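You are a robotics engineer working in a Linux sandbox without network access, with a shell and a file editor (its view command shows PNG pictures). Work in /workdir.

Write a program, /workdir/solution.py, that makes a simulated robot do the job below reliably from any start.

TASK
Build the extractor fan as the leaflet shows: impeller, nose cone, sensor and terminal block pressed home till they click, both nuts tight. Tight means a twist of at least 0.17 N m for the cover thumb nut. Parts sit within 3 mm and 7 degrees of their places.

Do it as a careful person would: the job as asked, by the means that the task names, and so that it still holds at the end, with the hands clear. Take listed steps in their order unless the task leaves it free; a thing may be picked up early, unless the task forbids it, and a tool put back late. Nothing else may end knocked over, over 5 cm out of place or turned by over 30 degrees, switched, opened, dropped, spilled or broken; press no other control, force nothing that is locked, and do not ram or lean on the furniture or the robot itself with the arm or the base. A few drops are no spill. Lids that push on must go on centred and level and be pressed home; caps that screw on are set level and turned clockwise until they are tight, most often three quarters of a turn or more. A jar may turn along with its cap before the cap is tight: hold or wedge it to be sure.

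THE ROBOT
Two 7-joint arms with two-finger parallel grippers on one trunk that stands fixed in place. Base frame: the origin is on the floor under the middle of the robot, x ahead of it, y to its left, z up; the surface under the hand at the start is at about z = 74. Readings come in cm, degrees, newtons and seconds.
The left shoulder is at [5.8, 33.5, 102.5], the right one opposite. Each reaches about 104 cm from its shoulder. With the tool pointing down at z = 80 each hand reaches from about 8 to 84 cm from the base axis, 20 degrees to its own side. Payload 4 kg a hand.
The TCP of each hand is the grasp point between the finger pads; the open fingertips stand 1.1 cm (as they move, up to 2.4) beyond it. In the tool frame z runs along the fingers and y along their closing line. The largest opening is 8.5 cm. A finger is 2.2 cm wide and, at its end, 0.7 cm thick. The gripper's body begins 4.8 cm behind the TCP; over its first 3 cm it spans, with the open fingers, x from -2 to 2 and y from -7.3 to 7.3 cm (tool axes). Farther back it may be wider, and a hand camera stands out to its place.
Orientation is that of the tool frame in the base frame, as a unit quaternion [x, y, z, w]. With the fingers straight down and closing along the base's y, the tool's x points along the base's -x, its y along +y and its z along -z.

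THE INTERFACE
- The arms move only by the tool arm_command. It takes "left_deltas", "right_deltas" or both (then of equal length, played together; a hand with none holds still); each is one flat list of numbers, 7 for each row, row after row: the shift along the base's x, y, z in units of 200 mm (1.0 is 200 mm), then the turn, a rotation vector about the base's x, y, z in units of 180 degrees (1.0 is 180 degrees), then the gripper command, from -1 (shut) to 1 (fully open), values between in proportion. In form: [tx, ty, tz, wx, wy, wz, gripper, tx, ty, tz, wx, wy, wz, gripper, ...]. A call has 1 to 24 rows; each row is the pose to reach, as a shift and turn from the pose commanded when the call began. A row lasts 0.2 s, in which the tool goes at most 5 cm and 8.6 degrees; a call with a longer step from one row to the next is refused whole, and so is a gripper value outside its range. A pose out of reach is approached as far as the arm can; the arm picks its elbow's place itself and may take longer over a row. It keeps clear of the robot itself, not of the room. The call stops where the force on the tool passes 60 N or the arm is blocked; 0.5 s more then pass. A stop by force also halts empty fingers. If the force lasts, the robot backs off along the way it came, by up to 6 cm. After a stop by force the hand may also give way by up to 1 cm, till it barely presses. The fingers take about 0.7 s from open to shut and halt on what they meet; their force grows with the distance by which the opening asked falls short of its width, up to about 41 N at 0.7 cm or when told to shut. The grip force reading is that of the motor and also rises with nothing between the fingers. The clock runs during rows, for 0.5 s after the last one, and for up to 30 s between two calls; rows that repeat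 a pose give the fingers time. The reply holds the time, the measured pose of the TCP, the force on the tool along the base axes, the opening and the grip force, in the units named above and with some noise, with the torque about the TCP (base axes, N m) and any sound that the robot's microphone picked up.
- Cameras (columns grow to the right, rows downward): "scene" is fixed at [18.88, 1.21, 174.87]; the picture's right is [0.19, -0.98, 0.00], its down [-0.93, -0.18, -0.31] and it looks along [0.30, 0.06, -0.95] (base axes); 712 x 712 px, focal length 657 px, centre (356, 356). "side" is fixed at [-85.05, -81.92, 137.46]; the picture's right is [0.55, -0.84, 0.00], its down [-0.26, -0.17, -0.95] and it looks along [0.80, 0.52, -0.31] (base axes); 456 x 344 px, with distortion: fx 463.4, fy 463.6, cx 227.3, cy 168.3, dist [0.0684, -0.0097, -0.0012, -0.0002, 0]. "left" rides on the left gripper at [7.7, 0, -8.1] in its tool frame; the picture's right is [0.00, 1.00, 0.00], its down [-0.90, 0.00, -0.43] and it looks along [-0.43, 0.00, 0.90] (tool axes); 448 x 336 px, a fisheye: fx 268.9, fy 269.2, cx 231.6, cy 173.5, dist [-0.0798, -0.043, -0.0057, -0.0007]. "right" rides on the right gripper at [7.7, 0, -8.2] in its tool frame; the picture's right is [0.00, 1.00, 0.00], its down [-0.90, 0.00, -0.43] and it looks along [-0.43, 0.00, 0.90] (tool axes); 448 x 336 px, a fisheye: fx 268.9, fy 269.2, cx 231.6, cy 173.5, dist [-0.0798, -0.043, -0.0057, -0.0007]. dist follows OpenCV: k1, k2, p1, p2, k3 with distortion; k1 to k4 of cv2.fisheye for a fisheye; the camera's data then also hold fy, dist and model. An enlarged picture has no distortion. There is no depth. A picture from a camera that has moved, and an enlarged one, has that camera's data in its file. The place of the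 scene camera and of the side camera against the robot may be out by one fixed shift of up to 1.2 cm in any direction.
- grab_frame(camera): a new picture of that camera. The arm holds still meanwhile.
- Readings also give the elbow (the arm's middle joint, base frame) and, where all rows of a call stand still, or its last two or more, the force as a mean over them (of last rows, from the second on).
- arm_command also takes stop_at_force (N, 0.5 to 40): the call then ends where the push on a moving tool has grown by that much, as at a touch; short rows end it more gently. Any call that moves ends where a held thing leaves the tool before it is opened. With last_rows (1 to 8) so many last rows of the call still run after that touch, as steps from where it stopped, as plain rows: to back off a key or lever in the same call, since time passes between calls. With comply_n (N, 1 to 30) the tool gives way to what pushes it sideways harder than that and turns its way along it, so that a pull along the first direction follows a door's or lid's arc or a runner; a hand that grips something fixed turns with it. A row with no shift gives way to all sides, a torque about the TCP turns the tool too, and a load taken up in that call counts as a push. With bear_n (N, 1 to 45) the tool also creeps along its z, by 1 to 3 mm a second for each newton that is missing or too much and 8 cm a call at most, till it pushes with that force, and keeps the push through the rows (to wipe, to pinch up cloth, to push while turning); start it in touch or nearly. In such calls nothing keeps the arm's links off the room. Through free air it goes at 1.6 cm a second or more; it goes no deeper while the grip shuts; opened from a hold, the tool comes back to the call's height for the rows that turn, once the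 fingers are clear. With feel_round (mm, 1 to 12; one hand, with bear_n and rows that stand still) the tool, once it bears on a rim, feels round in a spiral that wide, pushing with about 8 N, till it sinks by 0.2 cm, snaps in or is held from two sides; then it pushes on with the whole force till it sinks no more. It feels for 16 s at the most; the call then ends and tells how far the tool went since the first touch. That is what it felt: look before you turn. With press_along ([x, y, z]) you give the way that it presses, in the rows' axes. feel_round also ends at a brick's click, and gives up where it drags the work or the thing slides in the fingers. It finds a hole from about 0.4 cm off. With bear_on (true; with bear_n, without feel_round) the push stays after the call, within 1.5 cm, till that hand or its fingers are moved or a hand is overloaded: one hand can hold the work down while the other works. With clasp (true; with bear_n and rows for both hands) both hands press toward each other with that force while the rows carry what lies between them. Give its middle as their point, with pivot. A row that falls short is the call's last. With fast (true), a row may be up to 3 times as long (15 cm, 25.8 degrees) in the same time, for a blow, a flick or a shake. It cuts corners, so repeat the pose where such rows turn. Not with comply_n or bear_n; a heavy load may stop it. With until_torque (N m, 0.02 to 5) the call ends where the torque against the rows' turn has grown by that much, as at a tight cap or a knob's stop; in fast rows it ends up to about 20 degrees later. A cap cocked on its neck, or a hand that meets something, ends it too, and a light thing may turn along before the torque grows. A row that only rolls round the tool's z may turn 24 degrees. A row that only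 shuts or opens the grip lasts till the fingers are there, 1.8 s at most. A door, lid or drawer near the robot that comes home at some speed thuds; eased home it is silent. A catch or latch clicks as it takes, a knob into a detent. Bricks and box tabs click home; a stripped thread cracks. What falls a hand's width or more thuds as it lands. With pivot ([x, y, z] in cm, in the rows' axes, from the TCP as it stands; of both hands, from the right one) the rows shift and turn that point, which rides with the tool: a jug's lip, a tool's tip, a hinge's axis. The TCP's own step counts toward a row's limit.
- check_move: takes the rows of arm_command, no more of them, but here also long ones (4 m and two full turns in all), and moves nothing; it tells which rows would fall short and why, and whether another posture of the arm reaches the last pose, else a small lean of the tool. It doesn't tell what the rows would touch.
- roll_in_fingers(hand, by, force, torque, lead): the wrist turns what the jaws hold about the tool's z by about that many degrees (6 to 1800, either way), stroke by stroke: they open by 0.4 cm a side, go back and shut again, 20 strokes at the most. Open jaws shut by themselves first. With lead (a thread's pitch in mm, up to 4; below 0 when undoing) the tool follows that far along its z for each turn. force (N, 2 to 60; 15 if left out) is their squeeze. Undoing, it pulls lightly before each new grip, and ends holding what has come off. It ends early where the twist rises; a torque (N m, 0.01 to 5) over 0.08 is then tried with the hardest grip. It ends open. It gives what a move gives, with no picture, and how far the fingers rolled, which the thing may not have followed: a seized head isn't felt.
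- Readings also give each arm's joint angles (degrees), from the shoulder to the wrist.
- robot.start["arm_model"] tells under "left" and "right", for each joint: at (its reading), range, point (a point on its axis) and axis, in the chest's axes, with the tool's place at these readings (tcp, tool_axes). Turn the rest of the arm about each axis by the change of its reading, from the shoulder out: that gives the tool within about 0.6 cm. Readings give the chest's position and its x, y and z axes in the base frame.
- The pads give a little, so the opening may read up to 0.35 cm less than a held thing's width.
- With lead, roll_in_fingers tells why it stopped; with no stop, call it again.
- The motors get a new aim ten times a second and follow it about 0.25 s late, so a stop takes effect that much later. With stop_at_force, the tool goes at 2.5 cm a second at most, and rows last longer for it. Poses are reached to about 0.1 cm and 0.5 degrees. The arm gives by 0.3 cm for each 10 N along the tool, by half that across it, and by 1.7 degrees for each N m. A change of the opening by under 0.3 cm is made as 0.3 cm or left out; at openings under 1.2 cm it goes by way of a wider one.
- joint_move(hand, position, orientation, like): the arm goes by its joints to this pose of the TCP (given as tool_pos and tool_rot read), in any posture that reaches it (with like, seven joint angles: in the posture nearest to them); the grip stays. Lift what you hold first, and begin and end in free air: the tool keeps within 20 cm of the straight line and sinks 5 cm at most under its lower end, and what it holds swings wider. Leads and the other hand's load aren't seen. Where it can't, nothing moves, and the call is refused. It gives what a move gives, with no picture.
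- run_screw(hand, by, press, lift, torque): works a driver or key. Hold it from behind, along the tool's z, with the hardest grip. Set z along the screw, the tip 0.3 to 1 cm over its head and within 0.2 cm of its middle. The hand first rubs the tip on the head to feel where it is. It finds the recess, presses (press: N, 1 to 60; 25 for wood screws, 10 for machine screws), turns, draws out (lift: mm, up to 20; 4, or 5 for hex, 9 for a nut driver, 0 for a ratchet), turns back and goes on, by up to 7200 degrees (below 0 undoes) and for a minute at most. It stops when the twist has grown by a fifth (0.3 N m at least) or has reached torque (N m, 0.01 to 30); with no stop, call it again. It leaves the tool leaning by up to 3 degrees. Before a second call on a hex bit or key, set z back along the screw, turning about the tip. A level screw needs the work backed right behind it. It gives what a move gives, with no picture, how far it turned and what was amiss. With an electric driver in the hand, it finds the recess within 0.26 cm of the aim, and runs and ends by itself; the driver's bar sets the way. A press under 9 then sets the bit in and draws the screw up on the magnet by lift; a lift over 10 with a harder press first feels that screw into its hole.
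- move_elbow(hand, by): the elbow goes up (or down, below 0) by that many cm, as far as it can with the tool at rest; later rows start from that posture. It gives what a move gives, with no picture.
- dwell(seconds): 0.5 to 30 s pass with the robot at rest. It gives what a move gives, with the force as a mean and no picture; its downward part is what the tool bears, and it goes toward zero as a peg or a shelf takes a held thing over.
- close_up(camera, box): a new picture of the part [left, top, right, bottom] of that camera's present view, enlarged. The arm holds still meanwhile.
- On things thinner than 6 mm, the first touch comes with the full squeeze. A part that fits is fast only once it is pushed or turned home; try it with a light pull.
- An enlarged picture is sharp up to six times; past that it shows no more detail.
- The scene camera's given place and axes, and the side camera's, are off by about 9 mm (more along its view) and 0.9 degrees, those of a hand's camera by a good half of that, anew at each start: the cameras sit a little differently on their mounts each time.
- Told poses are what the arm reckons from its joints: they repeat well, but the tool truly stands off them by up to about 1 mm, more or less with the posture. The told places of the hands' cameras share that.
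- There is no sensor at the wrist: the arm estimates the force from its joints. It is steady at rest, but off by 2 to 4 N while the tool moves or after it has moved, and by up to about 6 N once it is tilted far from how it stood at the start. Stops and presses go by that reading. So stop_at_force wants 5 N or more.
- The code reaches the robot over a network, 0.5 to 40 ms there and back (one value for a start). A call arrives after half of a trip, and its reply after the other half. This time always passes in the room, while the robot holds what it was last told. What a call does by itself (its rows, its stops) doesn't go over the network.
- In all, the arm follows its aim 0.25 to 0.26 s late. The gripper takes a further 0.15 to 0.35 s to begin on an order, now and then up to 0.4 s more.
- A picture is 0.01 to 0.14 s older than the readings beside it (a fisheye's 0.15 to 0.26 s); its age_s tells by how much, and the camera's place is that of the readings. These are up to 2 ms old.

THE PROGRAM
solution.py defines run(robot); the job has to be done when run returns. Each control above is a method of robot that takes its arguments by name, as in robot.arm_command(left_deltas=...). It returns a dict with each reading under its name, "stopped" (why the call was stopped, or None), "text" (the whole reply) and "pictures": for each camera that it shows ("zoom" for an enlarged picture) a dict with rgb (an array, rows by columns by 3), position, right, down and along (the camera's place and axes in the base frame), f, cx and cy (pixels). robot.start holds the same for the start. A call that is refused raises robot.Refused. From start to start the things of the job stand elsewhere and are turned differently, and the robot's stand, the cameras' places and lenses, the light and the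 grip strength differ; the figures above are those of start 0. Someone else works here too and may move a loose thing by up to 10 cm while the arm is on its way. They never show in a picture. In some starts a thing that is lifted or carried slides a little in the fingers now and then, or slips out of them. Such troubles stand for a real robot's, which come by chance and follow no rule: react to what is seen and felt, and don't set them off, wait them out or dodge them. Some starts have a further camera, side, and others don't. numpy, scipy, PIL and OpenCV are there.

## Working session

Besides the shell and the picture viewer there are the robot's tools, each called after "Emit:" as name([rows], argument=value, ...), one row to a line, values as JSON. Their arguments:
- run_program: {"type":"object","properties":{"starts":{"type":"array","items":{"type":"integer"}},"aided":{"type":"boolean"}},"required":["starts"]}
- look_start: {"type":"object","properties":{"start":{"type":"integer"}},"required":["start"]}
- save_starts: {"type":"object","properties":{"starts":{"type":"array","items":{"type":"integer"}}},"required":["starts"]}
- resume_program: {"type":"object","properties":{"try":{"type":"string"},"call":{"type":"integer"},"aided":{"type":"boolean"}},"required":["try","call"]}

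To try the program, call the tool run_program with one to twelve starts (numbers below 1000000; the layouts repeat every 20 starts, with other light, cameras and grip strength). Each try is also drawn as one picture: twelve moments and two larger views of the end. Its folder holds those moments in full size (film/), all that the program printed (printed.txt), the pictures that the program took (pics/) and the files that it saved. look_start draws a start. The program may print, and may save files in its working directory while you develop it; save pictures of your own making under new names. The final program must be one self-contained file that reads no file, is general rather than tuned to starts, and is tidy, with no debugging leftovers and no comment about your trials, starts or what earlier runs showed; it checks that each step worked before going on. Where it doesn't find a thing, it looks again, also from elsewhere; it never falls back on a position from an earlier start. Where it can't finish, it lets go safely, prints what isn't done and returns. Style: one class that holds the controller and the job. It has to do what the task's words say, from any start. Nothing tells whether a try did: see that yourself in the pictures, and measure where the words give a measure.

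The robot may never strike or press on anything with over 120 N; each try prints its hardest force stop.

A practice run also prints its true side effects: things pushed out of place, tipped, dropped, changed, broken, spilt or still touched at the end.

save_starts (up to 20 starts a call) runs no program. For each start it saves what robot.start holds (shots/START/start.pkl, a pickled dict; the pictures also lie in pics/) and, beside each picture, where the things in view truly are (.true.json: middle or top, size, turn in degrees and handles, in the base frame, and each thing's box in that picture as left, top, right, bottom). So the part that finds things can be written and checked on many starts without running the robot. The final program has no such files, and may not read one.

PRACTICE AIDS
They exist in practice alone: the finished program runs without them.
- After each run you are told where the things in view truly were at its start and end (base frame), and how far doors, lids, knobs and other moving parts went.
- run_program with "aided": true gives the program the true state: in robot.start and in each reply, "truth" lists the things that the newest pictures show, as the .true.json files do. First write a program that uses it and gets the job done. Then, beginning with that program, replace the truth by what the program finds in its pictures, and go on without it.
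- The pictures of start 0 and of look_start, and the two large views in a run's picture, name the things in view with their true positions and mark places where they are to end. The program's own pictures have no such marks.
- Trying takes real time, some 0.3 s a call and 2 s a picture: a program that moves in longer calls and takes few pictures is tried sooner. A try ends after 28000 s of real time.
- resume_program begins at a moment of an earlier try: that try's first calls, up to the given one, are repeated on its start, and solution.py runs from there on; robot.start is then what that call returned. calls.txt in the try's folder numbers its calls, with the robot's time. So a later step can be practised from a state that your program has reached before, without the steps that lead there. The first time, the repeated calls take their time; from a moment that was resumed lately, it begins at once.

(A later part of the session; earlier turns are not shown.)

```bash
cd /workdir; sed -n 520,1000p dev/core.py
```

```text
            self.aim[hand] = frame(start[:3, 3] + trust * offset, trust * twist) @ frame(-start[:3, 3]) @ start
        return reply

    def move(self, hand, goal, step=3., **options):
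        return self.follow(hand, path([self.aim[hand], goal], step), **options)

    def grip(self, hand, opening):
        self.asked[hand] = float(np.clip(opening, 0, 8.5))
        self.follow(hand, [self.aim[hand]])
        return float(self.read(hand, 'opening'))

    def clearance(self, points, ignore=()):
        """The least distance from points to the things that are known, up to 3 cm."""
        least = 3.
        for name, pose in self.where.items():
            if name not in ignore:
                model = SHAPES[name]
                local = carry(inv(pose), points)
                local = local[norm(local - (0, 0, model.height / 2)) < model.radius + 3]
                if len(local):
                    least = min(least, distance(local, model.bulk))
        return least

    def route(self, hand, goal):
        """The lowest way to a pose that the arm can follow with its hand and load clear; None if there is none."""
        points = np.vstack([wire(gripper(w)) for w in (self.read(hand, 'opening'), self.asked[hand])])
        if self.held[hand]:
            points = np.vstack([points, hull(self.held[hand].name, self.held[hand].pose)])
        start = self.aim[hand]
        for height in np.arange(min(start[2, 3], goal[2, 3]), self.table + 40, 1.5):
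            leave, arrive = (shift(z=max(height - pose[2, 3], 0)) @ pose for pose in (start, goal))
            midway = (leave + arrive)[:3, 3] / 2
            for stations in ([leave, arrive], [leave, pointing_down(midway, self.bearing(hand, midway)), arrive]):
                swept = (carry(pose, points) for pose in [leave, arrive] + path(stations, 1.5))
                if all(p[:, 2].min() > self.table + HEADROOM and self.clearance(p) > 1.2 for p in swept):
                    poses = path([start] + stations + [goal], 2 if self.held[hand] else 3)
                    if self.rehearse(hand, self.read(hand, 'joint angles'), poses) < 1:
                        return poses
        return None

    def travel(self, hand, goal, opening=None):
        """Goes to a pose, with the other arm out of the way."""
        for other in self.busy - {hand}:
            self.park(other)
        if opening is not None:
            self.asked[hand] = float(np.clip(opening, 0, 8.5))
        poses = self.route(hand, goal)
        if not poses:
            self.unwind(hand)
            poses = self.route(hand, goal)
        self.busy = {hand}
        stopped = self.follow(hand, poses)['stopped'] if poses else 'no way'
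        if stopped:
            self.barred += [goal] * ('blocked' in stopped)
            raise Mishap(f'the way of the {hand} hand is barred')
        reached = self.pose(hand)
        if norm((reached - goal)[:3, 3]) > 1 or norm(turn_between(reached, goal)) > 4:
            raise Mishap(f'the {hand} hand did not get where it was sent')

    def unwind(self, hand):
        """Rises and takes the parked posture joint by joint."""
        self.move(hand, shift(z=max(self.table + 26 - self.aim[hand][2, 3], 0)) @ self.aim[hand])
        self.call('joint_move', hand=hand, position=self.home[hand][:3, 3].tolist(), like=HOME.tolist(),
                  orientation=Rotation.from_matrix(self.home[hand][:3, :3]).as_quat().tolist())
        self.aim[hand] = self.pose(hand)

    def park(self, hand):
        self.asked[hand] = 8.5
        poses = self.route(hand, self.home[hand])
        if poses:
            self.follow(hand, poses)
        if np.abs(self.read(hand, 'joint angles') - HOME).max() > 30:
            self.unwind(hand)
        self.busy.discard(hand)

    def back_off(self, hand, opening, height=3.):
        """Lets go and rises."""
        self.held[hand] = None
        self.grip(hand, opening)
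        self.move(hand, shift(z=height) @ self.aim[hand], 1.5)

    # ------------------------------------------------------------ seeing

    def picture(self, hand, point, size):
        """An enlarged picture, about `size` cm wide, of the place round a point."""
        if not self.still:
            self.call('dwell', seconds=.5)
        self.table = self.table_for.get(hand, self.table)
        lens = self.lens[hand]
        local = carry(inv(self.pose(hand) @ self.mount[hand]), point)
        square = local[:2] + size / 2 * np.array([[-1, -1], [1, -1], [1, 1], [-1, 1]])
        matrix = np.array([[lens['f'], 0, lens['cx']], [0, lens['fy'], lens['cy']], [0, 0, 1]])
        u, v = cv2.fisheye.distortPoints(square[None] / local[2], matrix, np.array(lens['dist']))[0].T
        rows, columns = lens['rgb'].shape[:2]
        left, top = np.clip([max(u[0], u[3]), max(v[0], v[1])], 0, [columns - 40, rows - 40])
        right, bottom = np.clip([min(u[1], u[2]), min(v[2], v[3])], [left + 40, top + 40], [columns, rows])
        reply = self.call('close_up', camera=hand, box=[int(left), int(top), int(right), int(bottom)])
        shot = reply['pictures']['zoom']
        camera = shift(*shot['position'])
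        camera[:3, :3] = Rotation.from_matrix(np.c_[shot['right'], shot['down'], shot['along']]).as_matrix()
        tool = camera @ inv(MOUNT)
        self.bias[hand] = np.eye(4)
        told = self.pose(hand)
        self.bias[hand] = frame(tool[:3, 3] - told[:3, 3], turn_between(told, tool))
        image = cv2.GaussianBlur(10 * np.sqrt(shot['rgb'].astype(np.float32) + 4), (0, 0), .8)
        return Record(hand=hand, tool=tool, rgb=shot['rgb'], image=image, f=shot['f'],
                      centre=np.array([shot['cx'], shot['cy']]) - .5, opening=self.read(hand, 'opening'),
                      noise=float(np.median(norm(np.diff(image, axis=1)))) / np.sqrt(3))

    def camera(self, view):
        return view.tool @ self.mount[view.hand]

    def project(self, view, points):
        local = carry(inv(self.camera(view)), points)
        return local[:, :2] / np.maximum(local[:, 2:], 1e-3) * view.f + view.centre, local[:, 2]

    def sample(self, image, pixels):
        pixels = pixels.astype(np.float32)
        return cv2.remap(image, pixels[..., 0], pixels[..., 1], cv2.INTER_LINEAR,
                         borderMode=cv2.BORDER_REPLICATE)

    def screened(self, eye, points, name):
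        """Which points another known thing hides from an eye."""
        return np.any([hidden(carry(inv(pose), points), carry(inv(pose), eye), SHAPES[other].bulk, .06)
                       for other, pose in self.where.items() if other != name] + [np.zeros(len(points))], axis=0)

    def in_sight(self, view, points, name):
        """Which points lie in the picture, behind neither the hand, its load nor another known thing."""
        eye = self.camera(view)[:3, 3]
        pixels, depth = self.project(view, points)
        seen = (depth > 1) & (pixels > 5).all(1) & (pixels < np.array(view.image.shape[1::-1]) - 6).all(1)
        screens = [(view.tool, gripper(view.opening)[:7], .05)]
        load = self.held[view.hand]
        if load and load.name != name:
            screens.append((view.tool @ load.pose, SHAPES[load.name].bulk, -.1))
        for pose, solids, slack in screens:
            seen &= ~hidden(carry(inv(pose), points), carry(inv(pose), eye), solids, slack)
        return seen & ~self.screened(eye, points, name)

    def match(self, view, name, pose, window):
        """Pairs a thing's edge samples with the picture's edges up to `window` cm beside them."""
        edges = outline(SHAPES[name], carry(inv(pose), self.camera(view)[:3, 3]))
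        edges = edges[self.in_sight(view, carry(pose, edges[:, :3]), name)]
        pixels, depth = self.project(view, carry(pose, edges[:, :3]))
        along, bright = (self.project(view, carry(pose, edges[:, :3] + .01 * edges[:, i:i + 3]))[0] - pixels
                         for i in (3, 6))
        if len(edges) == 0:
            return Record(view=view, points=np.zeros((0, 3)), planes=np.zeros((0, 3)),
                          weights=np.zeros(0), offsets=np.zeros(0), sought=0, pixel=1.)
        along /= norm(along)[:, None] + 1e-9
        across = along[:, ::-1] * (-1, 1)
        pixel = np.median(depth) / view.f
        reach = max(3, int(window / pixel) + 2)
        steps = np.arange(-reach - 1, reach + 2)
        line = pixels[:, None] + steps[:, None] * across[:, None]
        profile = sum(self.sample(view.image, line + k * along[:, None]) for k in range(-2, 3)) / 5
        slope = (profile[:, 2:] - profile[:, :-2]) / 2
        strength = norm(slope) / np.sqrt(3)
        strength[slope.sum(2) * (bright * across).sum(1)[:, None] < 0] = 0
        before, here, after = strength[:, :-2], strength[:, 1:-1], strength[:, 2:]
        steps = steps[2:-2]
        peaks = (here >= before) & (here > after) & (here > max(.6, 1.5 * view.noise))
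        merit = peaks * np.sqrt(here) * np.exp(-(steps / reach) ** 2)
        found = np.nonzero(merit.max(1) > 0)[0]
        best = merit.argmax(1)[found]
        before, here, after = before[found, best], here[found, best], after[found, best]
        offsets = steps[best] + .5 * (before - after) / np.minimum(before - 2 * here + after, -1e-6)
        across = across[found]
        spots = (pixels[found] + offsets[:, None] * across - view.centre) / view.f
        planes = np.c_[across, -(across * spots).sum(1)]
        return Record(view=view, points=edges[found, :3], planes=planes / norm(planes)[:, None],
                      weights=np.minimum(here / 4, 1), offsets=offsets * pixel,
                      sought=len(edges), pixel=pixel)

    def adjust(self, matches, pose, guess, spread, window, axes, calibrate=False):
        """Least squares of the matches for a pose near `guess`, and for the camera's mount if asked."""
        hand = matches[0].view.hand
        stiffness = 1 / np.r_[spread, (1, 1, 1, 2, 2, 2) if calibrate else [1e-6] * 6] ** 2
        for _ in range(6):
            astray = inv(MOUNT) @ self.mount[hand]
            prior = np.r_[axes.T @ (pose[:3, 3] - guess[:3, 3]), axes.T @ turn_between(guess, pose),
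                          calibrate * astray[:3, 3], calibrate * turn_between(np.eye(4), astray)]
            normal, gradient = np.diag(stiffness), stiffness * prior
            for match in matches:
                camera = self.camera(match.view)
                points = carry(pose, match.points)
                local, planes = carry(inv(camera), points), match.planes @ camera[:3, :3].T
                errors = (local * match.planes).sum(1)
                slopes = np.hstack([planes @ axes, np.radians(np.cross(points - pose[:3, 3], planes) @ axes),
                                    -match.planes, np.radians(np.cross(match.planes, local))])
                scale = max(window / 4, match.pixel / 2)
                weights = match.weights / (scale ** 2 + errors ** 2) * min(1, 30 / max(len(errors), 1))
                normal += slopes.T @ (weights[:, None] * slopes)
                gradient += slopes.T @ (weights * errors)
            change = -np.linalg.solve(normal, gradient)
            position = pose[:3, 3] + axes @ change[:3]
            pose = turn(*axes @ change[3:6]) @ pose
            pose[:3, 3] = position
            if calibrate:
                self.mount[hand] = self.mount[hand] @ frame(change[6:9], change[9:])
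        return pose

    def fit(self, views, name, guess, spread=RESTING, window=.3, axes=np.eye(3), calibrate=False):
        """Refines a pose; also returns the share of the visible edges that the pictures bear out."""
        pose = guess
        for width in np.geomspace(window, .05, 5):
            matches = [self.match(view, name, pose, width) for view in views]
            pose = self.adjust(matches, pose, guess, spread, width, axes, calibrate)
        matches = [self.match(view, name, pose, .1) for view in views]
        close = sum((np.abs(m.offsets) < max(.04, m.pixel)).sum() for m in matches)
        return pose, close / max(sum(m.sought for m in matches), 20)

    def tint(self, hand, rgb, hue):
        """How well each pixel shows a hue, from 0 to 1."""
        hsv = cv2.cvtColor((rgb / self.white[hand]).astype(np.float32), cv2.COLOR_RGB2HSV)
        width = 12 if hue < 90 else 35
        return (np.clip(2 - np.abs(wrap(hsv[..., 0] - hue)) / width * 1.5, 0, 1)
                * np.clip((hsv[..., 1] - .25) / .25, 0, 1))

    def unexplained(self, view, name):
        """A mask of the picture without the edges of the plate and the parts that are known."""
        mask, eye = np.ones(view.image.shape[:2], np.float32), self.camera(view)[:3, 3]
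        for other, pose in self.where.items():
            if name in STEPS and other != name and (other in STEPS or other == 'plate'):
                edges = placed(outline(SHAPES[other], carry(inv(pose), eye)), pose)
                edges = edges[~self.screened(eye, edges[:, :3], other)]
                (starts, depth), (ends, _) = (self.project(view, edges[:, :3] + k * edges[:, 3:6]) for k in (-.2, .2))
                strokes = np.stack([starts, ends], 1)[depth > 3].round().astype(np.int32)
                cv2.polylines(mask, strokes, False, 0, int(.2 * view.f / norm(eye - pose[:3, 3])) + 1)
        return mask

    def top_view(self, view, name, corner, count):
        """Edge directions and a thing's colour in a picture, laid out on a level grid from a corner."""
        camera, hue, grain = self.camera(view), SHAPES[name].hue, SHAPES[name].grain
        lens = np.array([[view.f, 0, view.centre[0]], [0, view.f, view.centre[1]], [0, 0, 1]])
        warp = lens @ camera[:3, :3].T @ np.c_[[grain, 0, 0], [0, grain, 0], corner - camera[:3, 3]]
        blur = max(.3, .4 * grain * view.f / (camera[2, 3] - corner[2]))

        def flatten(image):
            return cv2.warpPerspective(cv2.GaussianBlur(image, (0, 0), blur), warp, (count, count),
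                                       flags=cv2.INTER_LINEAR | cv2.WARP_INVERSE_MAP)

        valid = cv2.erode(flatten(np.ones(view.image.shape[:2], np.float32)), np.ones((5, 5))) > .99
        image = flatten(view.image)
        dx, dy = (cv2.Sobel(image, cv2.CV_32F, i, 1 - i, scale=1 / 8) * valid[..., None] for i in (1, 0))
        xx, yy, xy = (cv2.GaussianBlur(p.mean(2), (0, 0), .8) for p in (dx * dx, dy * dy, dx * dy))
        power = xx + yy + 1 + 4 * (np.median((xx + yy)[valid]) if valid.any() else 0)
        colour = 0 * xx if hue is None else self.tint(view.hand, flatten(view.rgb.astype(np.float32)), hue)
        share = flatten(self.unexplained(view, name)) / power
        return np.dstack([(xx - yy) * share, 2 * xy * share, colour]).astype(np.float32)

    def template(self, model, pose, eye, origin, margin):
        """What top_view shows of a shape at a pose, `margin` pixels each way from an origin."""
        def spots(points):
            rays = carry(pose, points) - eye
            return (eye + rays * (origin[2] - eye[2]) / rays[:, 2:] - origin)[:, :2] / model.grain + margin

        def cells(points):
            return np.clip(spots(points).round().astype(np.int32), 0, 2 * margin)

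        edges = outline(model, carry(inv(pose), eye))
        angles = 2 * np.arctan2(*(spots(edges[:, :3] + .01 * edges[:, 3:6]) - spots(edges[:, :3])).T[::-1])
        result = np.zeros((2 * margin + 1, 2 * margin + 1, 3), np.float32)
        np.add.at(result, tuple(cells(edges[:, :3]).T[::-1]),
                  -np.c_[np.cos(angles), np.sin(angles), 0 * angles] / len(edges))
        inside = np.zeros(result.shape[:2], np.float32)
        if model.band is not None:
            inside[tuple(cells(model.band[~hidden(model.band, carry(inv(pose), eye), model.solids)]).T[::-1])] = 1
            inside = cv2.dilate(inside, np.ones((3, 3)))
        elif model.hue is not None:
            cv2.fillConvexPoly(inside, cv2.convexHull(cells(edges[:, :3])), 1)
        around = cv2.dilate(inside, np.ones((9, 9))) - cv2.dilate(inside, np.ones((3, 3)))
        result[..., 2] = (inside - around * inside.sum() / max(around.sum(), 1)) / max(inside.sum(), 200)
        return result

    def scan(self, view, name, rest, centre, reach, count=1, fine=False):
        """The best (score, pose) pairs for a thing that lies in a rest pose within reach of a point."""
        model = SHAPES[name]
        eye, grain = self.camera(view)[:3, 3], model.grain
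        core = middle(name, rest)
        rest = shift(*-core) @ rest
        margin = int(1.4 * model.radius / grain) + 6
        tiles = int(np.ceil(reach / (45 * grain)))
        tile = 2 * int(reach / tiles / grain) + 1
        corner = np.r_[centre[:2] - (tiles * tile // 2 + margin) * grain, centre[2] + core[2]]
        features = self.top_view(view, name, corner, tiles * tile + 2 * margin)
        sweep = model.period if rest[2, 2] > .9 else 360
        yaws = np.arange(-sweep / 2, sweep / 2 or 1, np.degrees((2 if fine else 6) * grain / model.radius))
        scores = np.zeros((len(yaws), tiles * tile, tiles * tile), np.float32)
        for i in range(0, tiles * tile, tile):
            for j in range(0, tiles * tile, tile):
                patch = features[i:i + tile + 2 * margin, j:j + tile + 2 * margin]
                origin = corner + grain * np.array([j + margin + tile // 2, i + margin + tile // 2, 0])
                if patch[margin:-margin, margin:-margin].any():
                    for k, yaw in enumerate(yaws):
                        template = self.template(model, shift(*origin) @ turn(z=yaw) @ rest, eye, origin, margin)
                        scores[k, i:i + tile, j:j + tile] = cv2.matchTemplate(patch, template, cv2.TM_CCORR)
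        best, found = scores.max(0), []
        for _ in range(count):
            _, score, _, (j, i) = cv2.minMaxLoc(best)
            spot = corner + grain * np.array([j + margin, i + margin, 0])
            if fine:
                found.append((score, shift(*spot) @ turn(z=yaws[scores[:, i, j].argmax()]) @ rest))
            else:
                found += self.scan(view, name, shift(*core) @ rest, np.r_[spot[:2], centre[2]], 8 * grain, fine=True)
            cv2.circle(best, (j, i), 15, -1, -1)
        return sorted(found, key=first, reverse=True)

    def marks(self, view, name, pose):
        """The share of a part's top face that is not of its body's colour; None if out of sight."""
        model = SHAPES[name]
        half = model.solids[0].outer * np.ones(2)
        grid = np.meshgrid(np.linspace(-.3, .3, 7) * half[0], np.linspace(-.8, .8, 60) * half[1], model.height)
        points = carry(pose, np.stack(grid, -1).reshape(-1, 3))
        toward = self.camera(view)[:3, 3] - points.mean(0)
        seen = self.in_sight(view, points, name)
        if pose[:3, 2] @ toward / norm(toward) < .25 or seen.mean() < .6:
            return None
        rgb = self.sample(cv2.GaussianBlur(view.rgb, (0, 0), 1.2), self.project(view, points[seen])[0][None])[0]
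        rgb = rgb / self.white[view.hand]
        redness = (rgb[:, 0] - rgb[:, 2]) / (rgb.sum(1) + 30)
        return float(np.mean(redness < max(.55 * np.percentile(redness, 85), .08)))

    def overview(self, hand, centre):
        """A wide picture of a place on the table from high above it, or as nearly so as the arm reaches."""
        tool = pointing_down((0, 0, 0), 0, 14)
        tool[:3, 3] = np.r_[centre[:2], self.table + 43] - carry(tool, MOUNT[:3, 3])
        while self.strain(hand, tool) > .9:
            tool[:2, 3] += .1 * ((42, 25 * SIDE[hand]) - tool[:2, 3])
        self.travel(hand, tool, 8.5)
        return self.picture(hand, np.r_[centre[:2], self.table], 44)

    def look(self, hand, name, centre, bearing, aside=11):
        """A picture of a part from close by, as nearly from `aside` cm along a bearing as room and reach allow."""
        radius, options = SHAPES[name].radius, []
        for round_by, askew, rise in product((0, -30, 30), (0, -35, 35, -70, 70), (0, 4, 8)):
            eye = carry(shift(*centre) @ turn(z=bearing + round_by), (aside, 0, max(15.5, 2.2 * radius) + rise))
            tool = pointing_down((0, 0, 0), bearing + round_by + askew)
            tool[:3, 3] = eye - carry(tool, MOUNT[:3, 3])
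            blind = self.screened(eye, centre[None], name)[0]
            further = abs(round_by) / 30 + abs(askew) / 100 + rise / 8 + 3 * blind
            options.append((further + self.cost(hand, tool, 8.5), tool))
        cost, tool = min(options, key=first)
        if cost >= 10:
            raise Mishap(f'the {name} is out of reach')
        self.travel(hand, tool, 8.5)
        return self.picture(hand, centre, 2 * radius + 3.5)

    # ------------------------------------------------------------ finding

    def floor(self, point):
        """The height of what a loose part lies on at a point."""
        supports = [('parts tray', (11.1, 14.1), TRAY_FLOOR), ('cover tray', (11.1, 14.1), TRAY_FLOOR),
                    ('plate', (8.5, 8.5), 7.3 if 'cover' in self.seated else .5)]
        for name, half, height in supports:
            if name in self.where and (np.abs(carry(inv(self.where[name]), point)[:2]) < half).all():
                return self.table + height
        return self.table

    def landmark(self):
        """What shows where the plate is, and its pose on the plate."""
        return ('cover', self.seated['cover']) if 'cover' in self.seated else ('plate', np.eye(4))

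    def note_plate(self, plate):
        self.where['plate'] = plate
        self.where.update({name: plate @ place for name, place in self.seated.items()})

    def find_plate(self, hand):
        """Finds the plate from high above; returns the picture."""
        name, seat = self.landmark()
        known = self.where.get('plate', shift(50, 2, self.table))
        for offset in ((0, 0), (0, 18), (0, -18), (15, 0), (-15, 0)):
            centre = np.r_[known[:2, 3] + offset, self.table]
            view = self.overview(hand, centre)
            score, pose = self.scan(view, name, seat, centre, 20, 2)[0]
            if score > .45:
                pose = self.fit([view], name, pose, RESTING if hand in self.table_for else FREE, .6)[0] @ inv(seat)
                backwards = name == 'cover' and pose[:, 0] @ known[:, 0] < 0
                self.note_plate(pose @ turn(z=180 * backwards))
                return view
        raise Mishap('the back plate was not found')

    def calibrate(self, hand):
        """Finds the true mount of a hand's camera from views of the plate all round."""
        self.mount[hand] = MOUNT
        view = self.find_plate(hand)
        plate = self.where['plate']
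        matches = [self.match(view, 'plate', plate, .1)]
        for offset, heading, lean, sway in (((0, 0, 24), 0, 0, 0), ((-3, 0, 15), 0, 25, 0),
                                            ((0, 0, 13), 80, 0, 0), ((0, 5, 16), 0, 0, -15),
                                            ((0, 0, 13), 0, 0, 0), ((0, -5, 16), 0, 0, 15),
                                            ((0, 0, 13), -80, 0, 0)):
            tools = (pointing_down(plate[:3, 3] + offset, k * heading, k * lean) @ turn(x=k * sway)
                     for k in (1, .7, .4, 0))
            tool = next((tool for tool in tools if self.strain(hand, tool) < .9), None)
            if tool is None:
                continue
            self.travel(hand, tool)
            view = self.picture(hand, plate[:3, 3] + (0, 0, 2), 22)
            seen = self.scan(view, 'plate', np.eye(4), plate[:3, 3], 2.5, fine=True)[0][1]
            seen, share = self.fit([view], 'plate', seen, FREE, .6)
            if share > .35:
                matches.append(self.match(view, 'plate', seen, .1))
                plate = self.adjust(matches, plate, plate, (2, 2, 2, .2, .2, 10), .3, np.eye(3), True)
        views = [match.view for match in matches]
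        plate, share = self.fit(views, 'plate', level(plate, plate[2, 3]), (2, 2, 2, .02, .02, 10), .2,
                                calibrate=True)
        if share < .6 or len(views) < 5:
            raise Mishap(f'the views of the {hand} camera do not agree')
        self.note_plate(plate)
        self.table = self.table_for[hand] = plate[2, 3]
        pixels, _ = self.project(views[1], carry(plate, circle(4.74, 4.13)[:, :3]))
        white = np.median(self.sample(views[1].rgb, pixels[None])[0], axis=0)
        self.white[hand] = white / white.mean()

    def find_tray(self, hand):
        """The pose of the tray on a hand's side of the plate, and a picture of it."""
        for ahead, aside in ((3, 27), (3, 40), (15, 27), (-9, 27)):
            centre = self.where['plate'][:3, 3] + (ahead, SIDE[hand] * aside, 0)
            view = self.overview(hand, centre)
            score, pose = self.scan(view, 'parts tray', np.eye(4), centre, 12, 2)[0]
            if score > .7:
                return self.fit([view], 'parts tray', pose)[0], view
        raise Mishap(f'the tray on the {hand} was not found')

    def sightings(self, view, name, centre, reach, ways):
        """(score, pose) of the places that look like a part lying in one of some ways, the best first."""
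        centre = np.r_[centre[:2], self.floor(centre)]
        fixtures, found = [other for other in self.where if other not in STEPS], []
        for score, pose in (pair for rest in ways for pair in self.scan(view, name, rest, centre, reach, 3)):
            point = middle(name, pose)
            floor = self.floor(point)
            taken = self.clearance([np.r_[point[:2], max(point[2], floor + .7)]], fixtures) < .3
            found.append((score * (.4 if taken else 1), grounded(name, pose, floor)))
        return sorted(found, key=first, reverse=True)

    def take_stock(self, tray, pose, view):
        """Notes where a tray and its parts lie; a larger part claims its place before a smaller one."""
        self.table = self.table_for[view.hand]
        self.where[tray] = pose
        angle = max((0, 90, 180, 270), key=lambda angle: (pose @ turn(z=angle))[0, 0])
        self.where['behind ' + tray] = pose @ turn(z=angle) @ shift(x=18 if angle % 180 else 15) @ turn(y=27)
        names = [name for name in STEPS if STEPS[name].tray == tray and name not in self.seated]
        for name in names:
            self.where.pop(name, None)
        for name in sorted(names, key=lambda name: -SHAPES[name].radius):
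            score, seen = self.sightings(view, name, pose[:3, 3], 20, rests(name)[:1])[0]
            if score > (.55 if SHAPES[name].hue is None else .7):
                self.where[name] = self.fit([view], name, seen, window=.4)[0]
        if 'timer board' in self.where:
            self.where.setdefault('holder', self.where['timer board'])

    def search(self, hand, name):
        """Looks for a part wherever and however it may lie, first round where it was last and at its seat."""
        home, plate = self.where[STEPS[name].tray][:3, 3], self.where['plate'][:3, 3]
        seat = middle(name, self.where['plate'] @ STEPS[name].seat)
        tried, best = [], (None, 0)
        for centre in (self.last_seen, home, plate, home + (0, 22 * SIDE[hand], 0), home - (16, 0, 0),
                       plate - (18, 0, 0), plate + (18, 0, 0), home + (16, 0, 0), 2 * plate - home):
            sightings = self.sightings(self.overview(hand, centre), name, centre, 16, leanings(name, 45))
            sightings = [(score, middle(name, pose)) for score, pose in sightings if score > .35]
            limit = len(tried) + 3
            for _, point in sorted(sightings + [(.6, seat)], key=first, reverse=True):
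                if best[1] < .7 and len(tried) < limit and all(norm((point - other)[:2]) > 1.5 for other in tried):
                    tried.append(point)
                    with suppress(Mishap):
                        best = max(best, self.examine(hand, name, point), key=second)
            if best[1] >= .7:
                break
        if best[1] < .55:
            raise Mishap(f'the {name} was not found')
        self.where[name] = best[0]

    def examine(self, hand, name, centre):
        """Looks at a place from two sides and above; returns the part's likeliest pose there, and its share."""
        bearing, floor = self.bearing(hand, centre), self.floor(centre)
        views = [self.look(hand, name, centre, bearing + side, aside) for side, aside in ((50, 11), (0, 2), (-50, 11))]
        taken = [middle(other, pose) for other, pose in self.where.items() if SHAPES[other] is SHAPES[name]]

        def possible(pose):
            points, point = hull(name, pose), middle(name, pose)
```

```bash
cd /workdir; sed -n 1000,1484p dev/core.py
```

```text
            points, point = hull(name, pose), middle(name, pose)
            return (norm(point - centre) < 5 and points[:, 2].min() > self.table - .4
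                    and all(norm(point - other) > 1.5 for other in taken)
                    and np.mean([self.in_sight(view, points, name) for view in views]) > .4)

        def best_fits(guesses):
            fits = (self.fit(views, name, guess, TUMBLED, .6) for guess in guesses)
            return sorted((fit for fit in fits if possible(fit[0])), key=second, reverse=True)[:3]

        among_parts = norm((centre - self.where['plate'][:3, 3])[:2]) < 13
        guesses = [max((self.scan(view, name, rest, np.r_[centre[:2], floor + lift], 2.5, fine=True)[0]
                        for view in views), key=first)[1]
                   for rest, lift in product(leanings(name, 30), range(4 if among_parts else 2))]
        tips = [carry(turn(z=way), (20, 0, 0)) for way in range(0, 360, 60)] + [(0, 0, 0)]
        end_over = shift(z=2 * SHAPES[name].edges[:, 2].mean()) @ turn(x=180)
        guesses = [pose @ flip for pose, _ in best_fits(guesses) for flip in (np.eye(4), end_over)]
        fits = best_fits(turned(name, pose, tip) for pose, _ in best_fits(guesses) for tip in tips)
        if not fits:
            return None, 0
        pose, share = fits[0]
        resting, resting_share = self.fit(views, name, settled(name, pose, self.floor(middle(name, pose))))
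        return resting if resting_share > share - .08 else pose, share

    def measure(self, view, name, known):
        """The pose of a thing that is thought to lie at a known one, or within a finger's width of it."""
        fits = [self.fit([view], name, known, window=.4)]
        if fits[0][1] < .9:
            offsets = np.vstack([circle(.55, 0)[::2, :3], circle(1.05, 0)[::2, :3]])
            fits += [self.fit([view], name, shift(*offset) @ known, window=.4) for offset in offsets]
        pose, share = max(fits, key=second)
        if share < .55:
            raise Mishap(f'the {name} is not where it was')
        return pose

    def check_plate(self, hand, point, size):
        """Measures the plate afresh round a point."""
        name, seat = self.landmark()
        view = self.picture(hand, point, size)
        self.note_plate(self.measure(view, name, level(self.where['plate'], self.table) @ seat) @ inv(seat))

    def check_load(self, hand):
        """Measures how the part sits in the fingers, where it may have slid."""
        load = self.held[hand]
        name = load.name
        view = self.picture(hand, middle(name, self.pose(hand) @ load.pose), 2 * SHAPES[name].radius + 2)
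        known, axes = view.tool @ load.pose, view.tool[:3, :3]
        pose, share = self.fit([view], name, known, (.3, .05, .01, .3, .3, 2), .3, axes)
        if norm(middle(name, pose) - middle(name, known)) > .1 or share < .45:
            pose, share = self.fit([view], name, known, (.1, .05, .5, .5, 5, 2), .8, axes)
        if share < .4:
            raise Mishap(f'the {name} sits askew in the fingers')
        load.pose = inv(view.tool) @ pose

    def find_top(self, hand, name):
        """Looks at the faces that may be a part's top till it sees the marks; what is left is the hidden one."""
        known = self.where[name]
        poses = [turned(name, known, angle * known[:3, 0])
                 for angle in ((0, 180, 90, 270) if name == 'terminal block' else (0, 180))]
        unseen = [pose for pose in poses if pose[2, 2] < -.35]
        for pose in (pose for pose in poses if pose[2, 2] >= -.35):
            centre = middle(name, pose)
            view = self.look(hand, name, centre, self.bearing(hand, centre) if pose[2, 2] > .9 else azimuth(pose[:, 2]))
            pose = self.measure(view, name, pose)
            marks = self.marks(view, name, pose)
            if marks is None:
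                unseen.append(pose)
            elif marks > .12:
                unseen = [pose]
                break
        if not unseen:
            raise Mishap(f'the top of the {name} was not found')
        self.where[name] = unseen[0]

    # ------------------------------------------------------------ planning

    def effort(self, hand, tool):
        """Near 0 for an easy posture, 10 for one that is not possible."""
        strain = self.strain(hand, tool)
        return 2 * strain ** 2 if strain < .9 else 10

    def crowding(self, tool, opening, ignore):
        """Near 0 with room round the hand, 10 and more where it touches something."""
        points = carry(tool, wire(gripper(opening)))
        lowest = points[points[:, 2].argmin()]
        room = self.clearance(points, ignore) if lowest[2] > self.floor(lowest) else -1
        return 10 - room if room < .05 else .3 / room

    def cost(self, hand, tool, opening, ignore=()):
        crowding = self.crowding(tool, opening, ignore)
        return crowding if crowding >= 10 else crowding + self.effort(hand, tool)

    def placing(self, hand, name, grip, width, per_degree=0.):
        """(cost, twin) of the best way to seat a part that lies in the hand at the pose `grip`."""
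        options = []
        for twin in twins(name):
            tool = self.where['plate'] @ STEPS[name].seat @ twin @ inv(grip)
            cost = self.cost(hand, tool, width + .7, [name, 'motor', 'impeller'])
            options.append((cost + per_degree * norm(turn_between(self.pose(hand), tool)), twin))
        return min(options, key=first)

    def off_floor(self, tool, width):
        """A grasp, raised a little where its fingertips would meet the floor."""
        tips = carry(tool, [(x, y, fingertip(width)) for x in (-1.1, 1.1) for y in (-width / 2 - .7, width / 2 + .7)])
        return shift(z=np.clip(max(self.floor(tip) + .1 - tip[2] for tip in tips), 0, 1)) @ tool

    def seating_grasps(self, hand, name, pose):
        """(tool pose, width, further cost) of the grasps from which a part can go straight to its seat."""
        grasps = []
        for (heading, width, height), lean in product(STEPS[name].grips, (0, -12, 12, -24, 24)):
            tip = pointing_down((0, 0, height + 1.1 * np.sin(np.radians(abs(lean)))), heading, lean)
            tool = tip @ shift(z=-fingertip(width))
            further = abs(lean) / 12 + self.placing(hand, name, inv(tool), width)[0]
            grasps += [(self.off_floor(pose @ twin @ tool, width), width, further) for twin in twins(name)]
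        return grasps

    def turning_grasps(self, hand, name, pose):
        """Grasps from which a lean of 60 degrees stands a part up, or lays it down if it is upside down."""
        length, grasps = SHAPES[name].height, []
        waist = max(.44 * length, 1.1)
        spins = azimuth(-pose[2]) + np.arange(0, 360, 15) if is_round(name) else range(0, 360, 90)
        for spin in spins:
            depth, half, _ = hull(name, turn(z=-spin)).max(0)
            if pose[2, 2] > -.3:
                tip = pointing_down((min(depth - .7, .5), 0, waist), 0, 60)
            else:
                tip = pointing_down((min(depth - 1.1, .3), 0, min(length - .7, waist + .5)), 0, 150)
            tool = pose @ turn(z=spin) @ tip @ shift(z=-fingertip(2 * half))
            if tool[2, 2] < -.45:
                grasps.append((self.off_floor(tool, 2 * half), 2 * half, 5 * abs(tool[2, 1])))
        return grasps

    def flat_grasps(self, hand, name, pose):
        """Grasps of a fallen part from straight above: across it, or by its ends where they are flat."""
        centre, points, rise, grasps = middle(name, pose), hull(name, pose), abs(pose[2, 2]), []
        by_ends = rise > .97 or rise < .3 and (STEPS[name].marked or not is_round(name))
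        for heading in azimuth(pose[:, 0 if rise > .97 else 2]) + np.arange(0, 360, 90 if by_ends else 180):
            width = np.ptp(carry(turn(z=-heading), points)[:, 1])
            for height, aside in product(np.arange(.1, .4 * np.ptp(points[:, 2]), .35), (0, -.45, .45, -.8, .8)):
                tip = pointing_down(np.r_[centre[:2], points[:, 2].min() + height], heading) @ shift(x=aside)
                grasps.append((self.off_floor(tip @ shift(z=-fingertip(width)), width), width, 2 * aside ** 2))
        return grasps

    def choose(self, hand, name, grasps, pose):
        """The best grasp of a part at a pose, with the opening at which to come in; rather a new one than a tried one."""
        best = Record(cost=np.inf)
        for tool, width, cost in sorted(grasps(hand, name, pose), key=itemgetter(2)):
            cost += norm(turn_between(self.pose(hand), tool)) / 900
            cost += 2 * sum(alike(tool, tried, .7) for tried in self.tried)
            if cost + .3 < best.cost:
                shut = self.crowding(tool, width, [name])
                crowding, gap = min((.3 / gap + max(shut, self.crowding(tool, width + gap, [name])), gap)
                                    for gap in (1.4, .7, .3))
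                cost += crowding + (self.effort(hand, tool) if cost + crowding < best.cost else 0)
                if cost < best.cost:
                    best = Record(tool=tool, width=width, opening=width + gap, cost=cost)
        return best

    def free_spots(self, hand, lean):
        """(cost, tool pose) of the ways to set the load down on a clear part of its tray."""
        load, options = self.held[hand], []
        spots = carry(self.where[STEPS[load.name].tray],
                      list(product(np.linspace(-7, 7, 5), np.linspace(-10, 10, 6), [1])))
        ring = circle(SHAPES[load.name].radius, 0)[:, :3]
        for room, spot in sorted(((self.clearance(spot + ring), spot) for spot in spots), key=first, reverse=True):
            if options and room < 1.3:
                break
            for heading in range(-150, 151, 30):
                tool = pointing_down((0, 0, 0), heading, lean)
                tool[:3, 3] = (*(spot - middle(load.name, tool @ load.pose))[:2],
                               self.table + TRAY_FLOOR - hull(load.name, tool @ load.pose)[:, 2].min())
                cost = self.cost(hand, shift(z=.1) @ tool, load.width + 1.4)
                if cost < 10 and self.clearance(hull(load.name, tool @ load.pose)) > .5:
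                    options.append((cost, tool))
        if not options:
            raise Mishap(f'no room to set the {load.name} down')
        return options

    # ------------------------------------------------------------ handling

    def pick(self, hand, name, grasps):
        """Takes a part, after a last look at it from just above."""
        size = 2 * SHAPES[name].radius + 3
        for _ in range(4):
            planned = self.where[name]
            grasp = self.choose(hand, name, grasps, planned)
            if grasp.cost >= 10:
                raise Mishap(f'no way to take the {name}')
            rise = hull(name, planned)[:, 2].max() + 1.5 - carry(grasp.tool, wire(gripper(grasp.width)))[:, 2].min()
            back = shift(z=rise / grasp.tool[2, 2])
            self.travel(hand, grasp.tool @ back, grasp.opening)
            centre = middle(name, planned)
            lying = self.where[name] = self.measure(self.picture(hand, centre, size), name, planned)
            if norm(middle(name, lying) - centre) < .4:
                break
        else:
            raise Mishap(f'the {name} does not stay put')
        del self.where[name]
        self.tried.append(grasp.tool)
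        tool = shift(*middle(name, lying) - centre) @ grasp.tool
        if not is_round(name) or lying[2, 2] < .9:
            tool = lying @ inv(planned) @ grasp.tool
        self.move(hand, tool @ back)
        self.move(hand, tool, .5, stop_at_force=10)
        if norm(self.pose(hand)[:3, 3] - tool[:3, 3]) > .3:
            raise Mishap(f'the fingers met something at the {name}')
        if abs(self.grip(hand, 0) - grasp.width + .1) > .35:
            raise Mishap(f'the fingers missed the {name}')
        view = self.picture(hand, middle(name, lying), size - 1)
        grip = inv(view.tool) @ lying
        grip[1, 3] -= middle(name, grip)[1]
        lying, _ = self.fit([view], name, view.tool @ grip, (.2, .2, .01, .1, .1, 3))
        self.held[hand] = Record(name=name, pose=inv(view.tool) @ lying, width=grasp.width, origin=view.tool)
        self.move(hand, shift(z=2) @ self.aim[hand], 1.)

    def put(self, hand, tool):
        """Sets the load down."""
        load = self.held[hand]
        self.travel(hand, shift(z=1.5) @ tool)
        self.move(hand, shift(z=-.3) @ tool, .2, stop_at_force=6)
        self.last_seen = middle(load.name, tool @ load.pose)
        self.where[load.name] = settled(load.name, tool @ load.pose, self.floor(self.last_seen))
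        self.back_off(hand, load.width + 1.4)

    def touch(self, hand, name):
        """Sets the shut fingers on top of a part."""
        pose = self.where[name]
        top = np.r_[middle(name, pose)[:2], hull(name, pose)[:, 2].max() + fingertip(0)]
        tool = min((pointing_down(top, heading) for heading in range(-180, 180, 15)), key=lambda tool:
                   self.cost(hand, tool, 0, [name]) + norm(turn_between(self.pose(hand), tool)) / 300)
        self.travel(hand, shift(z=1.5) @ tool, 0)
        self.move(hand, shift(z=-.6) @ tool, .2, stop_at_force=6)

    def shove(self, hand, name):
        """Pushes a part that is hemmed in to where it has more room, with the shut fingers."""
        points, centre, options = hull(name, self.where[name]), middle(name, self.where[name]), []
        low, top = points[:, 2].min(), points[:, 2].max()
        for heading, height in product(range(0, 360, 15), np.arange(low + .2, top - .12, .25)):
            way = carry(turn(z=heading), (1, 0, 0))
            room = [self.clearance(points + length * way, [name]) for length in (0, .3, .6, 1, 1.5, 2)]
            if min(room) > min(room[0], 0) - .05:
                behind = centre + (((points - centre) @ way).min() - 1.35) * way
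                for tool in (pointing_down(np.r_[behind[:2], height + fingertip(0)], heading + k) for k in (0, 180)):
                    end = shift(*2.25 * way) @ tool
                    cost = max(self.cost(hand, tool, 0), self.crowding(end, 0, [name]))
                    cost += 2 * sum(alike(tool, tried, .7) for tried in self.tried)
                    if cost < 10:
                        options.append((cost + (height - low) / 2 - 2 * room[-1], tool, end))
        if not options:
            raise Mishap(f'no way to get at the {name}')
        _, tool, end = min(options, key=first)
        self.tried.append(tool)
        self.travel(hand, shift(z=top + 1 - low) @ tool, 0)
        if not self.move(hand, tool, .3, stop_at_force=6)['stopped']:
            self.move(hand, end, .3, stop_at_force=8)
        self.move(hand, shift(z=3) @ self.aim[hand], 1.)
        del self.where[name]
        self.last_seen = centre + (end - tool)[:3, 3]
        self.search(hand, name)

    def present(self, hand, name):
        """Shifts and turns a part till it stands and can be taken for its seat."""
        shifted = False
        for _ in range(8):
            if STEPS[name].marked:
                self.find_top(hand, name)
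            pose = self.where[name]
            upright = pose[2, 2] > .75
            grasps = self.seating_grasps if upright else self.turning_grasps
            cost = self.choose(hand, name, grasps, pose).cost
            shifted = (not upright and cost > (10 if shifted else 3)
                       and self.choose(hand, name, self.flat_grasps, pose).cost < 10)
            if shifted:
                self.pick(hand, name, self.flat_grasps)
                grip = self.held[hand].pose
                self.put(hand, min(self.free_spots(hand, 0), key=lambda spot: spot[0] + self.choose(
                    hand, name, grasps, settled(name, spot[1] @ grip, self.table + TRAY_FLOOR)).cost)[1])
            elif cost >= 10:
                self.shove(hand, name)
            elif upright:
                return
            else:
                self.pick(hand, name, grasps)
                self.put(hand, min(self.free_spots(hand, 60), key=first)[1])
        raise Mishap(f'the {name} does not stand up')

    def press(self, hand, name, forces):
        """Presses straight down in stages, till the part clicks, and eases off again."""
        lowest = self.pose(hand)[2, 3] - STEPS[name].depth
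        for force in forces:
            if 'snap' in self.heard or self.pose(hand)[2, 3] < lowest:
                break
            way = (self.read(hand, 'ft_force') - (0, 0, force)) / STIFFNESS
            self.move(hand, shift(*np.clip(way, -1, 1)) @ self.aim[hand], .2)
        if 'snap' in self.heard:
            self.clicked.add(name)
        self.move(hand, self.pose(hand), .5)

    def wiggle(self, hand):
        """Circles a little under a growing push, so that the load slides off the lip of its seat and into it."""
        poses = [turn(z=45 * k)[:3, 0] * .05 * min(3, k, 20 - k) - (0, 0, .3 + .02 * k) for k in range(1, 21)]
        poses = [shift(*offset) @ self.aim[hand] for offset in poses]
        if not self.follow(hand, poses)['stopped']:
            self.aim[hand] = poses[-1]
        self.move(hand, self.pose(hand), .5)

    def insert(self, hand):
        """Lowers the load into its seat, pushes it down and lets go."""
        load = self.held[hand]
        name, job = load.name, STEPS[load.name]
        per_degree = .001 if is_round(name) else .01
        place = job.seat @ self.placing(hand, name, load.pose, load.width, per_degree)[1]
        hover = 9.3 if name == 'cover' else max(job.depth + 1.3, HEADROOM + .2 - job.seat[2, 3])
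        aside, size = (6, 20) if name == 'cover' else (0, 12)

        def goal(height):
            return shift(z=height) @ self.where['plate'] @ place @ inv(load.pose)

        def gap():
            return self.pose(hand)[2, 3] - goal(0)[2, 3]

        for nudge in ((0, 0), (0, 0), (.2, 0), (-.2, 0), (0, .2), (0, -.2)):
            self.travel(hand, shift(*-aside * goal(0)[:2, 0]) @ goal(hover))
            self.check_load(hand)
            self.check_plate(hand, (self.where['plate'] @ place)[:3, 3] + (0, 0, .5), size)
            nudge = shift(*nudge)
            self.move(hand, goal(hover) @ nudge)
            self.heard.clear()
            if not self.move(hand, goal(job.depth + .3) @ nudge, .5, stop_at_force=8)['stopped']:
                self.move(hand, goal(-.3) @ nudge, .2, stop_at_force=8)
                if gap() > min(job.depth - .3, .7):
                    self.wiggle(hand)
                    self.move(hand, shift(z=-.3 - gap()) @ self.aim[hand], .2, stop_at_force=8)
            if gap() < job.depth - .22:
                break
        else:
            raise Mishap(f'the {name} does not go into its seat')
        if job.clicks or gap() > .12 and not job.thread:
            self.press(hand, name, (14, 22, 30) if job.clicks else (10, 18))
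        self.seated[name] = place
        self.note_plate(self.where['plate'])
        self.last_seen = middle(name, self.where[name])
        self.back_off(hand, load.width + .7)

    def standing_proud(self, hand, name):
        """How high over its seat a part sits, from a picture."""
        known = self.where[name]
        view = self.picture(hand, middle(name, known), 2 * SHAPES[name].radius + 2.5)
        pose, share = max((self.fit([view], name, shift(z=height) @ known, (.02, .02, .5, 1, 1, 5), .4)
                           for height in (0, .6)), key=second)
        if share < .45:
            del self.seated[name]
            raise Mishap(f'the {name} is not in its seat')
        return pose[2, 3] - known[2, 3]

    def press_home(self, hand, name):
        """Presses on a seated part with shut fingers till it has clicked or lies down in its seat."""
        clicks = STEPS[name].clicks
        for attempt in range(3):
            if name in self.clicked:
                return
            proud = self.standing_proud(hand, name) > .22
            if attempt == 2 or not (clicks or proud):
                break
            self.touch(hand, name)
            self.press(hand, name, (14, 22, 30, 38) + (46, 53) * clicks)
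            self.move(hand, shift(z=2.5) @ self.aim[hand], 1.)
            self.grip(hand, 8.5)
        if proud:
            del self.seated[name]
            raise Mishap(f'the {name} does not go home')

    def screw_on(self, name):
        """Runs a nut down its stud till it sits on the cover, then tightens it."""
        def grip(height, heading=0.):
            return pointing_down(carry(self.where[name], (0, 0, 1.1 + fingertip(2.5) + height)), heading)

        hand = min(SIDE, key=lambda hand: self.strain(hand, grip(0)) + .15 * (hand not in self.busy))
        heading, resists, gap = 40 - 25 * SIDE[hand], False, STEPS[name].thread
        for _ in range(8):
            self.travel(hand, grip(gap + 3, heading), 3.9)
            self.check_plate(hand, self.where[name][:3, 3], 13)
            gap = self.standing_proud(hand, name)
            down = resists and gap < .15
            self.move(hand, grip(gap + 3, heading))
            self.move(hand, grip(gap, heading), .5, stop_at_force=8)
            by, force, torque = (60, 40, TIGHT) if down else (900, 20, .08)
            reply = self.call('roll_in_fingers', hand=hand, by=by, force=force, torque=torque,
                              lead=10 * THREAD_PITCH)
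            self.aim[hand] = self.pose(hand)
            self.back_off(hand, 3.9)
            self.aim[hand] = self.pose(hand)
            resists = down or 'twist' in str(reply['stopped'])
            if down and 'twist' in str(reply['stopped']):
                return
        raise Mishap(f'the {name} does not get tight')

    # ------------------------------------------------------------ the job

    def prepare(self):
        """Calibrates each hand on the empty plate and takes stock of the tray on its side."""
        trays = {}
        for hand in sorted(self.busy):
            self.unwind(hand)
            self.busy.discard(hand)
        for hand in ('right', 'left'):
            self.calibrate(hand)
            trays[hand] = self.find_tray(hand)
        hands = sorted(trays, key=lambda hand: self.scan(
            trays[hand][1], 'impeller', shift(z=TRAY_FLOOR), trays[hand][0][:3, 3], 14)[0][0])
        for hand, tray in zip(hands, ('cover tray', 'parts tray')):
            self.worker[tray] = hand
            self.take_stock(tray, *trays[hand])

    def install(self, name):
        """One attempt at a step of the leaflet, from wherever the part now is."""
        job = STEPS[name]
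        hand = self.worker[job.tray]
        if name not in self.where:
            self.search(hand, name)
            place = inv(self.where['plate']) @ self.where[name]
            if norm((place - job.seat)[:2, 3]) < .5 and (place - job.seat)[2, 3] < .8 * job.depth and place[2, 2] > .99:
                self.seated[name] = job.seat @ min(twins(name), key=lambda twin: norm(turn_between(job.seat @ twin, place)))
        if name not in self.seated:
            self.last_seen = middle(name, self.where[name])
            self.present(hand, name)
            self.pick(hand, name, self.seating_grasps)
            self.insert(hand)
        if job.thread:
            self.screw_on(name)
        else:
            self.press_home(hand, name)

    def let_go(self):
        """Puts back what a hand holds, or opens it and lifts it clear."""
        for hand in sorted(self.busy):
            self.aim[hand] = self.pose(hand)
            if self.held[hand]:
                self.put(hand, self.held[hand].origin)
            else:
                self.back_off(hand, max(self.read(hand, 'opening') + 1, 3), 4)

    def look_again(self, name):
        """After a mishap anything may have moved, and a fallen part may hide the plate or the tray."""
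        tray = STEPS[name].tray
        hand, known = self.worker[tray], self.where[tray]
        with suppress(Mishap):
            self.find_plate(hand)
        view = self.overview(hand, known[:3, 3])
        score, pose = self.scan(view, tray, np.eye(4), known[:3, 3], 12, 2)[0]
        self.take_stock(tray, self.fit([view], tray, pose if score > .7 else known)[0], view)
        if name not in self.clicked:
            self.seated.pop(name, None)
            self.where.pop(name, None)

    def persist(self, task, recovery=lambda: None, attempts=6):
        for attempt in range(attempts):
            try:
                if attempt:
                    self.let_go()
                    recovery()
                return task()
            except Mishap as mishap:
                print(f'Trouble: {mishap}.')
        raise Mishap('giving up')

    def build(self):
        try:
            self.persist(self.prepare, attempts=3)
            for name in list(STEPS)[len(self.finished):]:
                self.last_seen = self.where[STEPS[name].tray][:3, 3]
                self.persist(lambda: self.install(name), lambda: self.look_again(name))
                self.finished.append(name)
        except Mishap:
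            with suppress(Mishap):
                self.let_go()
        for hand in sorted(self.busy):
            with suppress(Mishap):
                self.park(hand)
        left_over = [name for name in STEPS if name not in self.finished]
        left_over += [f'click of the {name}' for name in self.finished if STEPS[name].clicks and name not in self.clicked]
        print('Not done: ' + ', '.join(left_over) if left_over else 'The fan is built.')


def run(robot):
    FanBuilder(robot).build()
```

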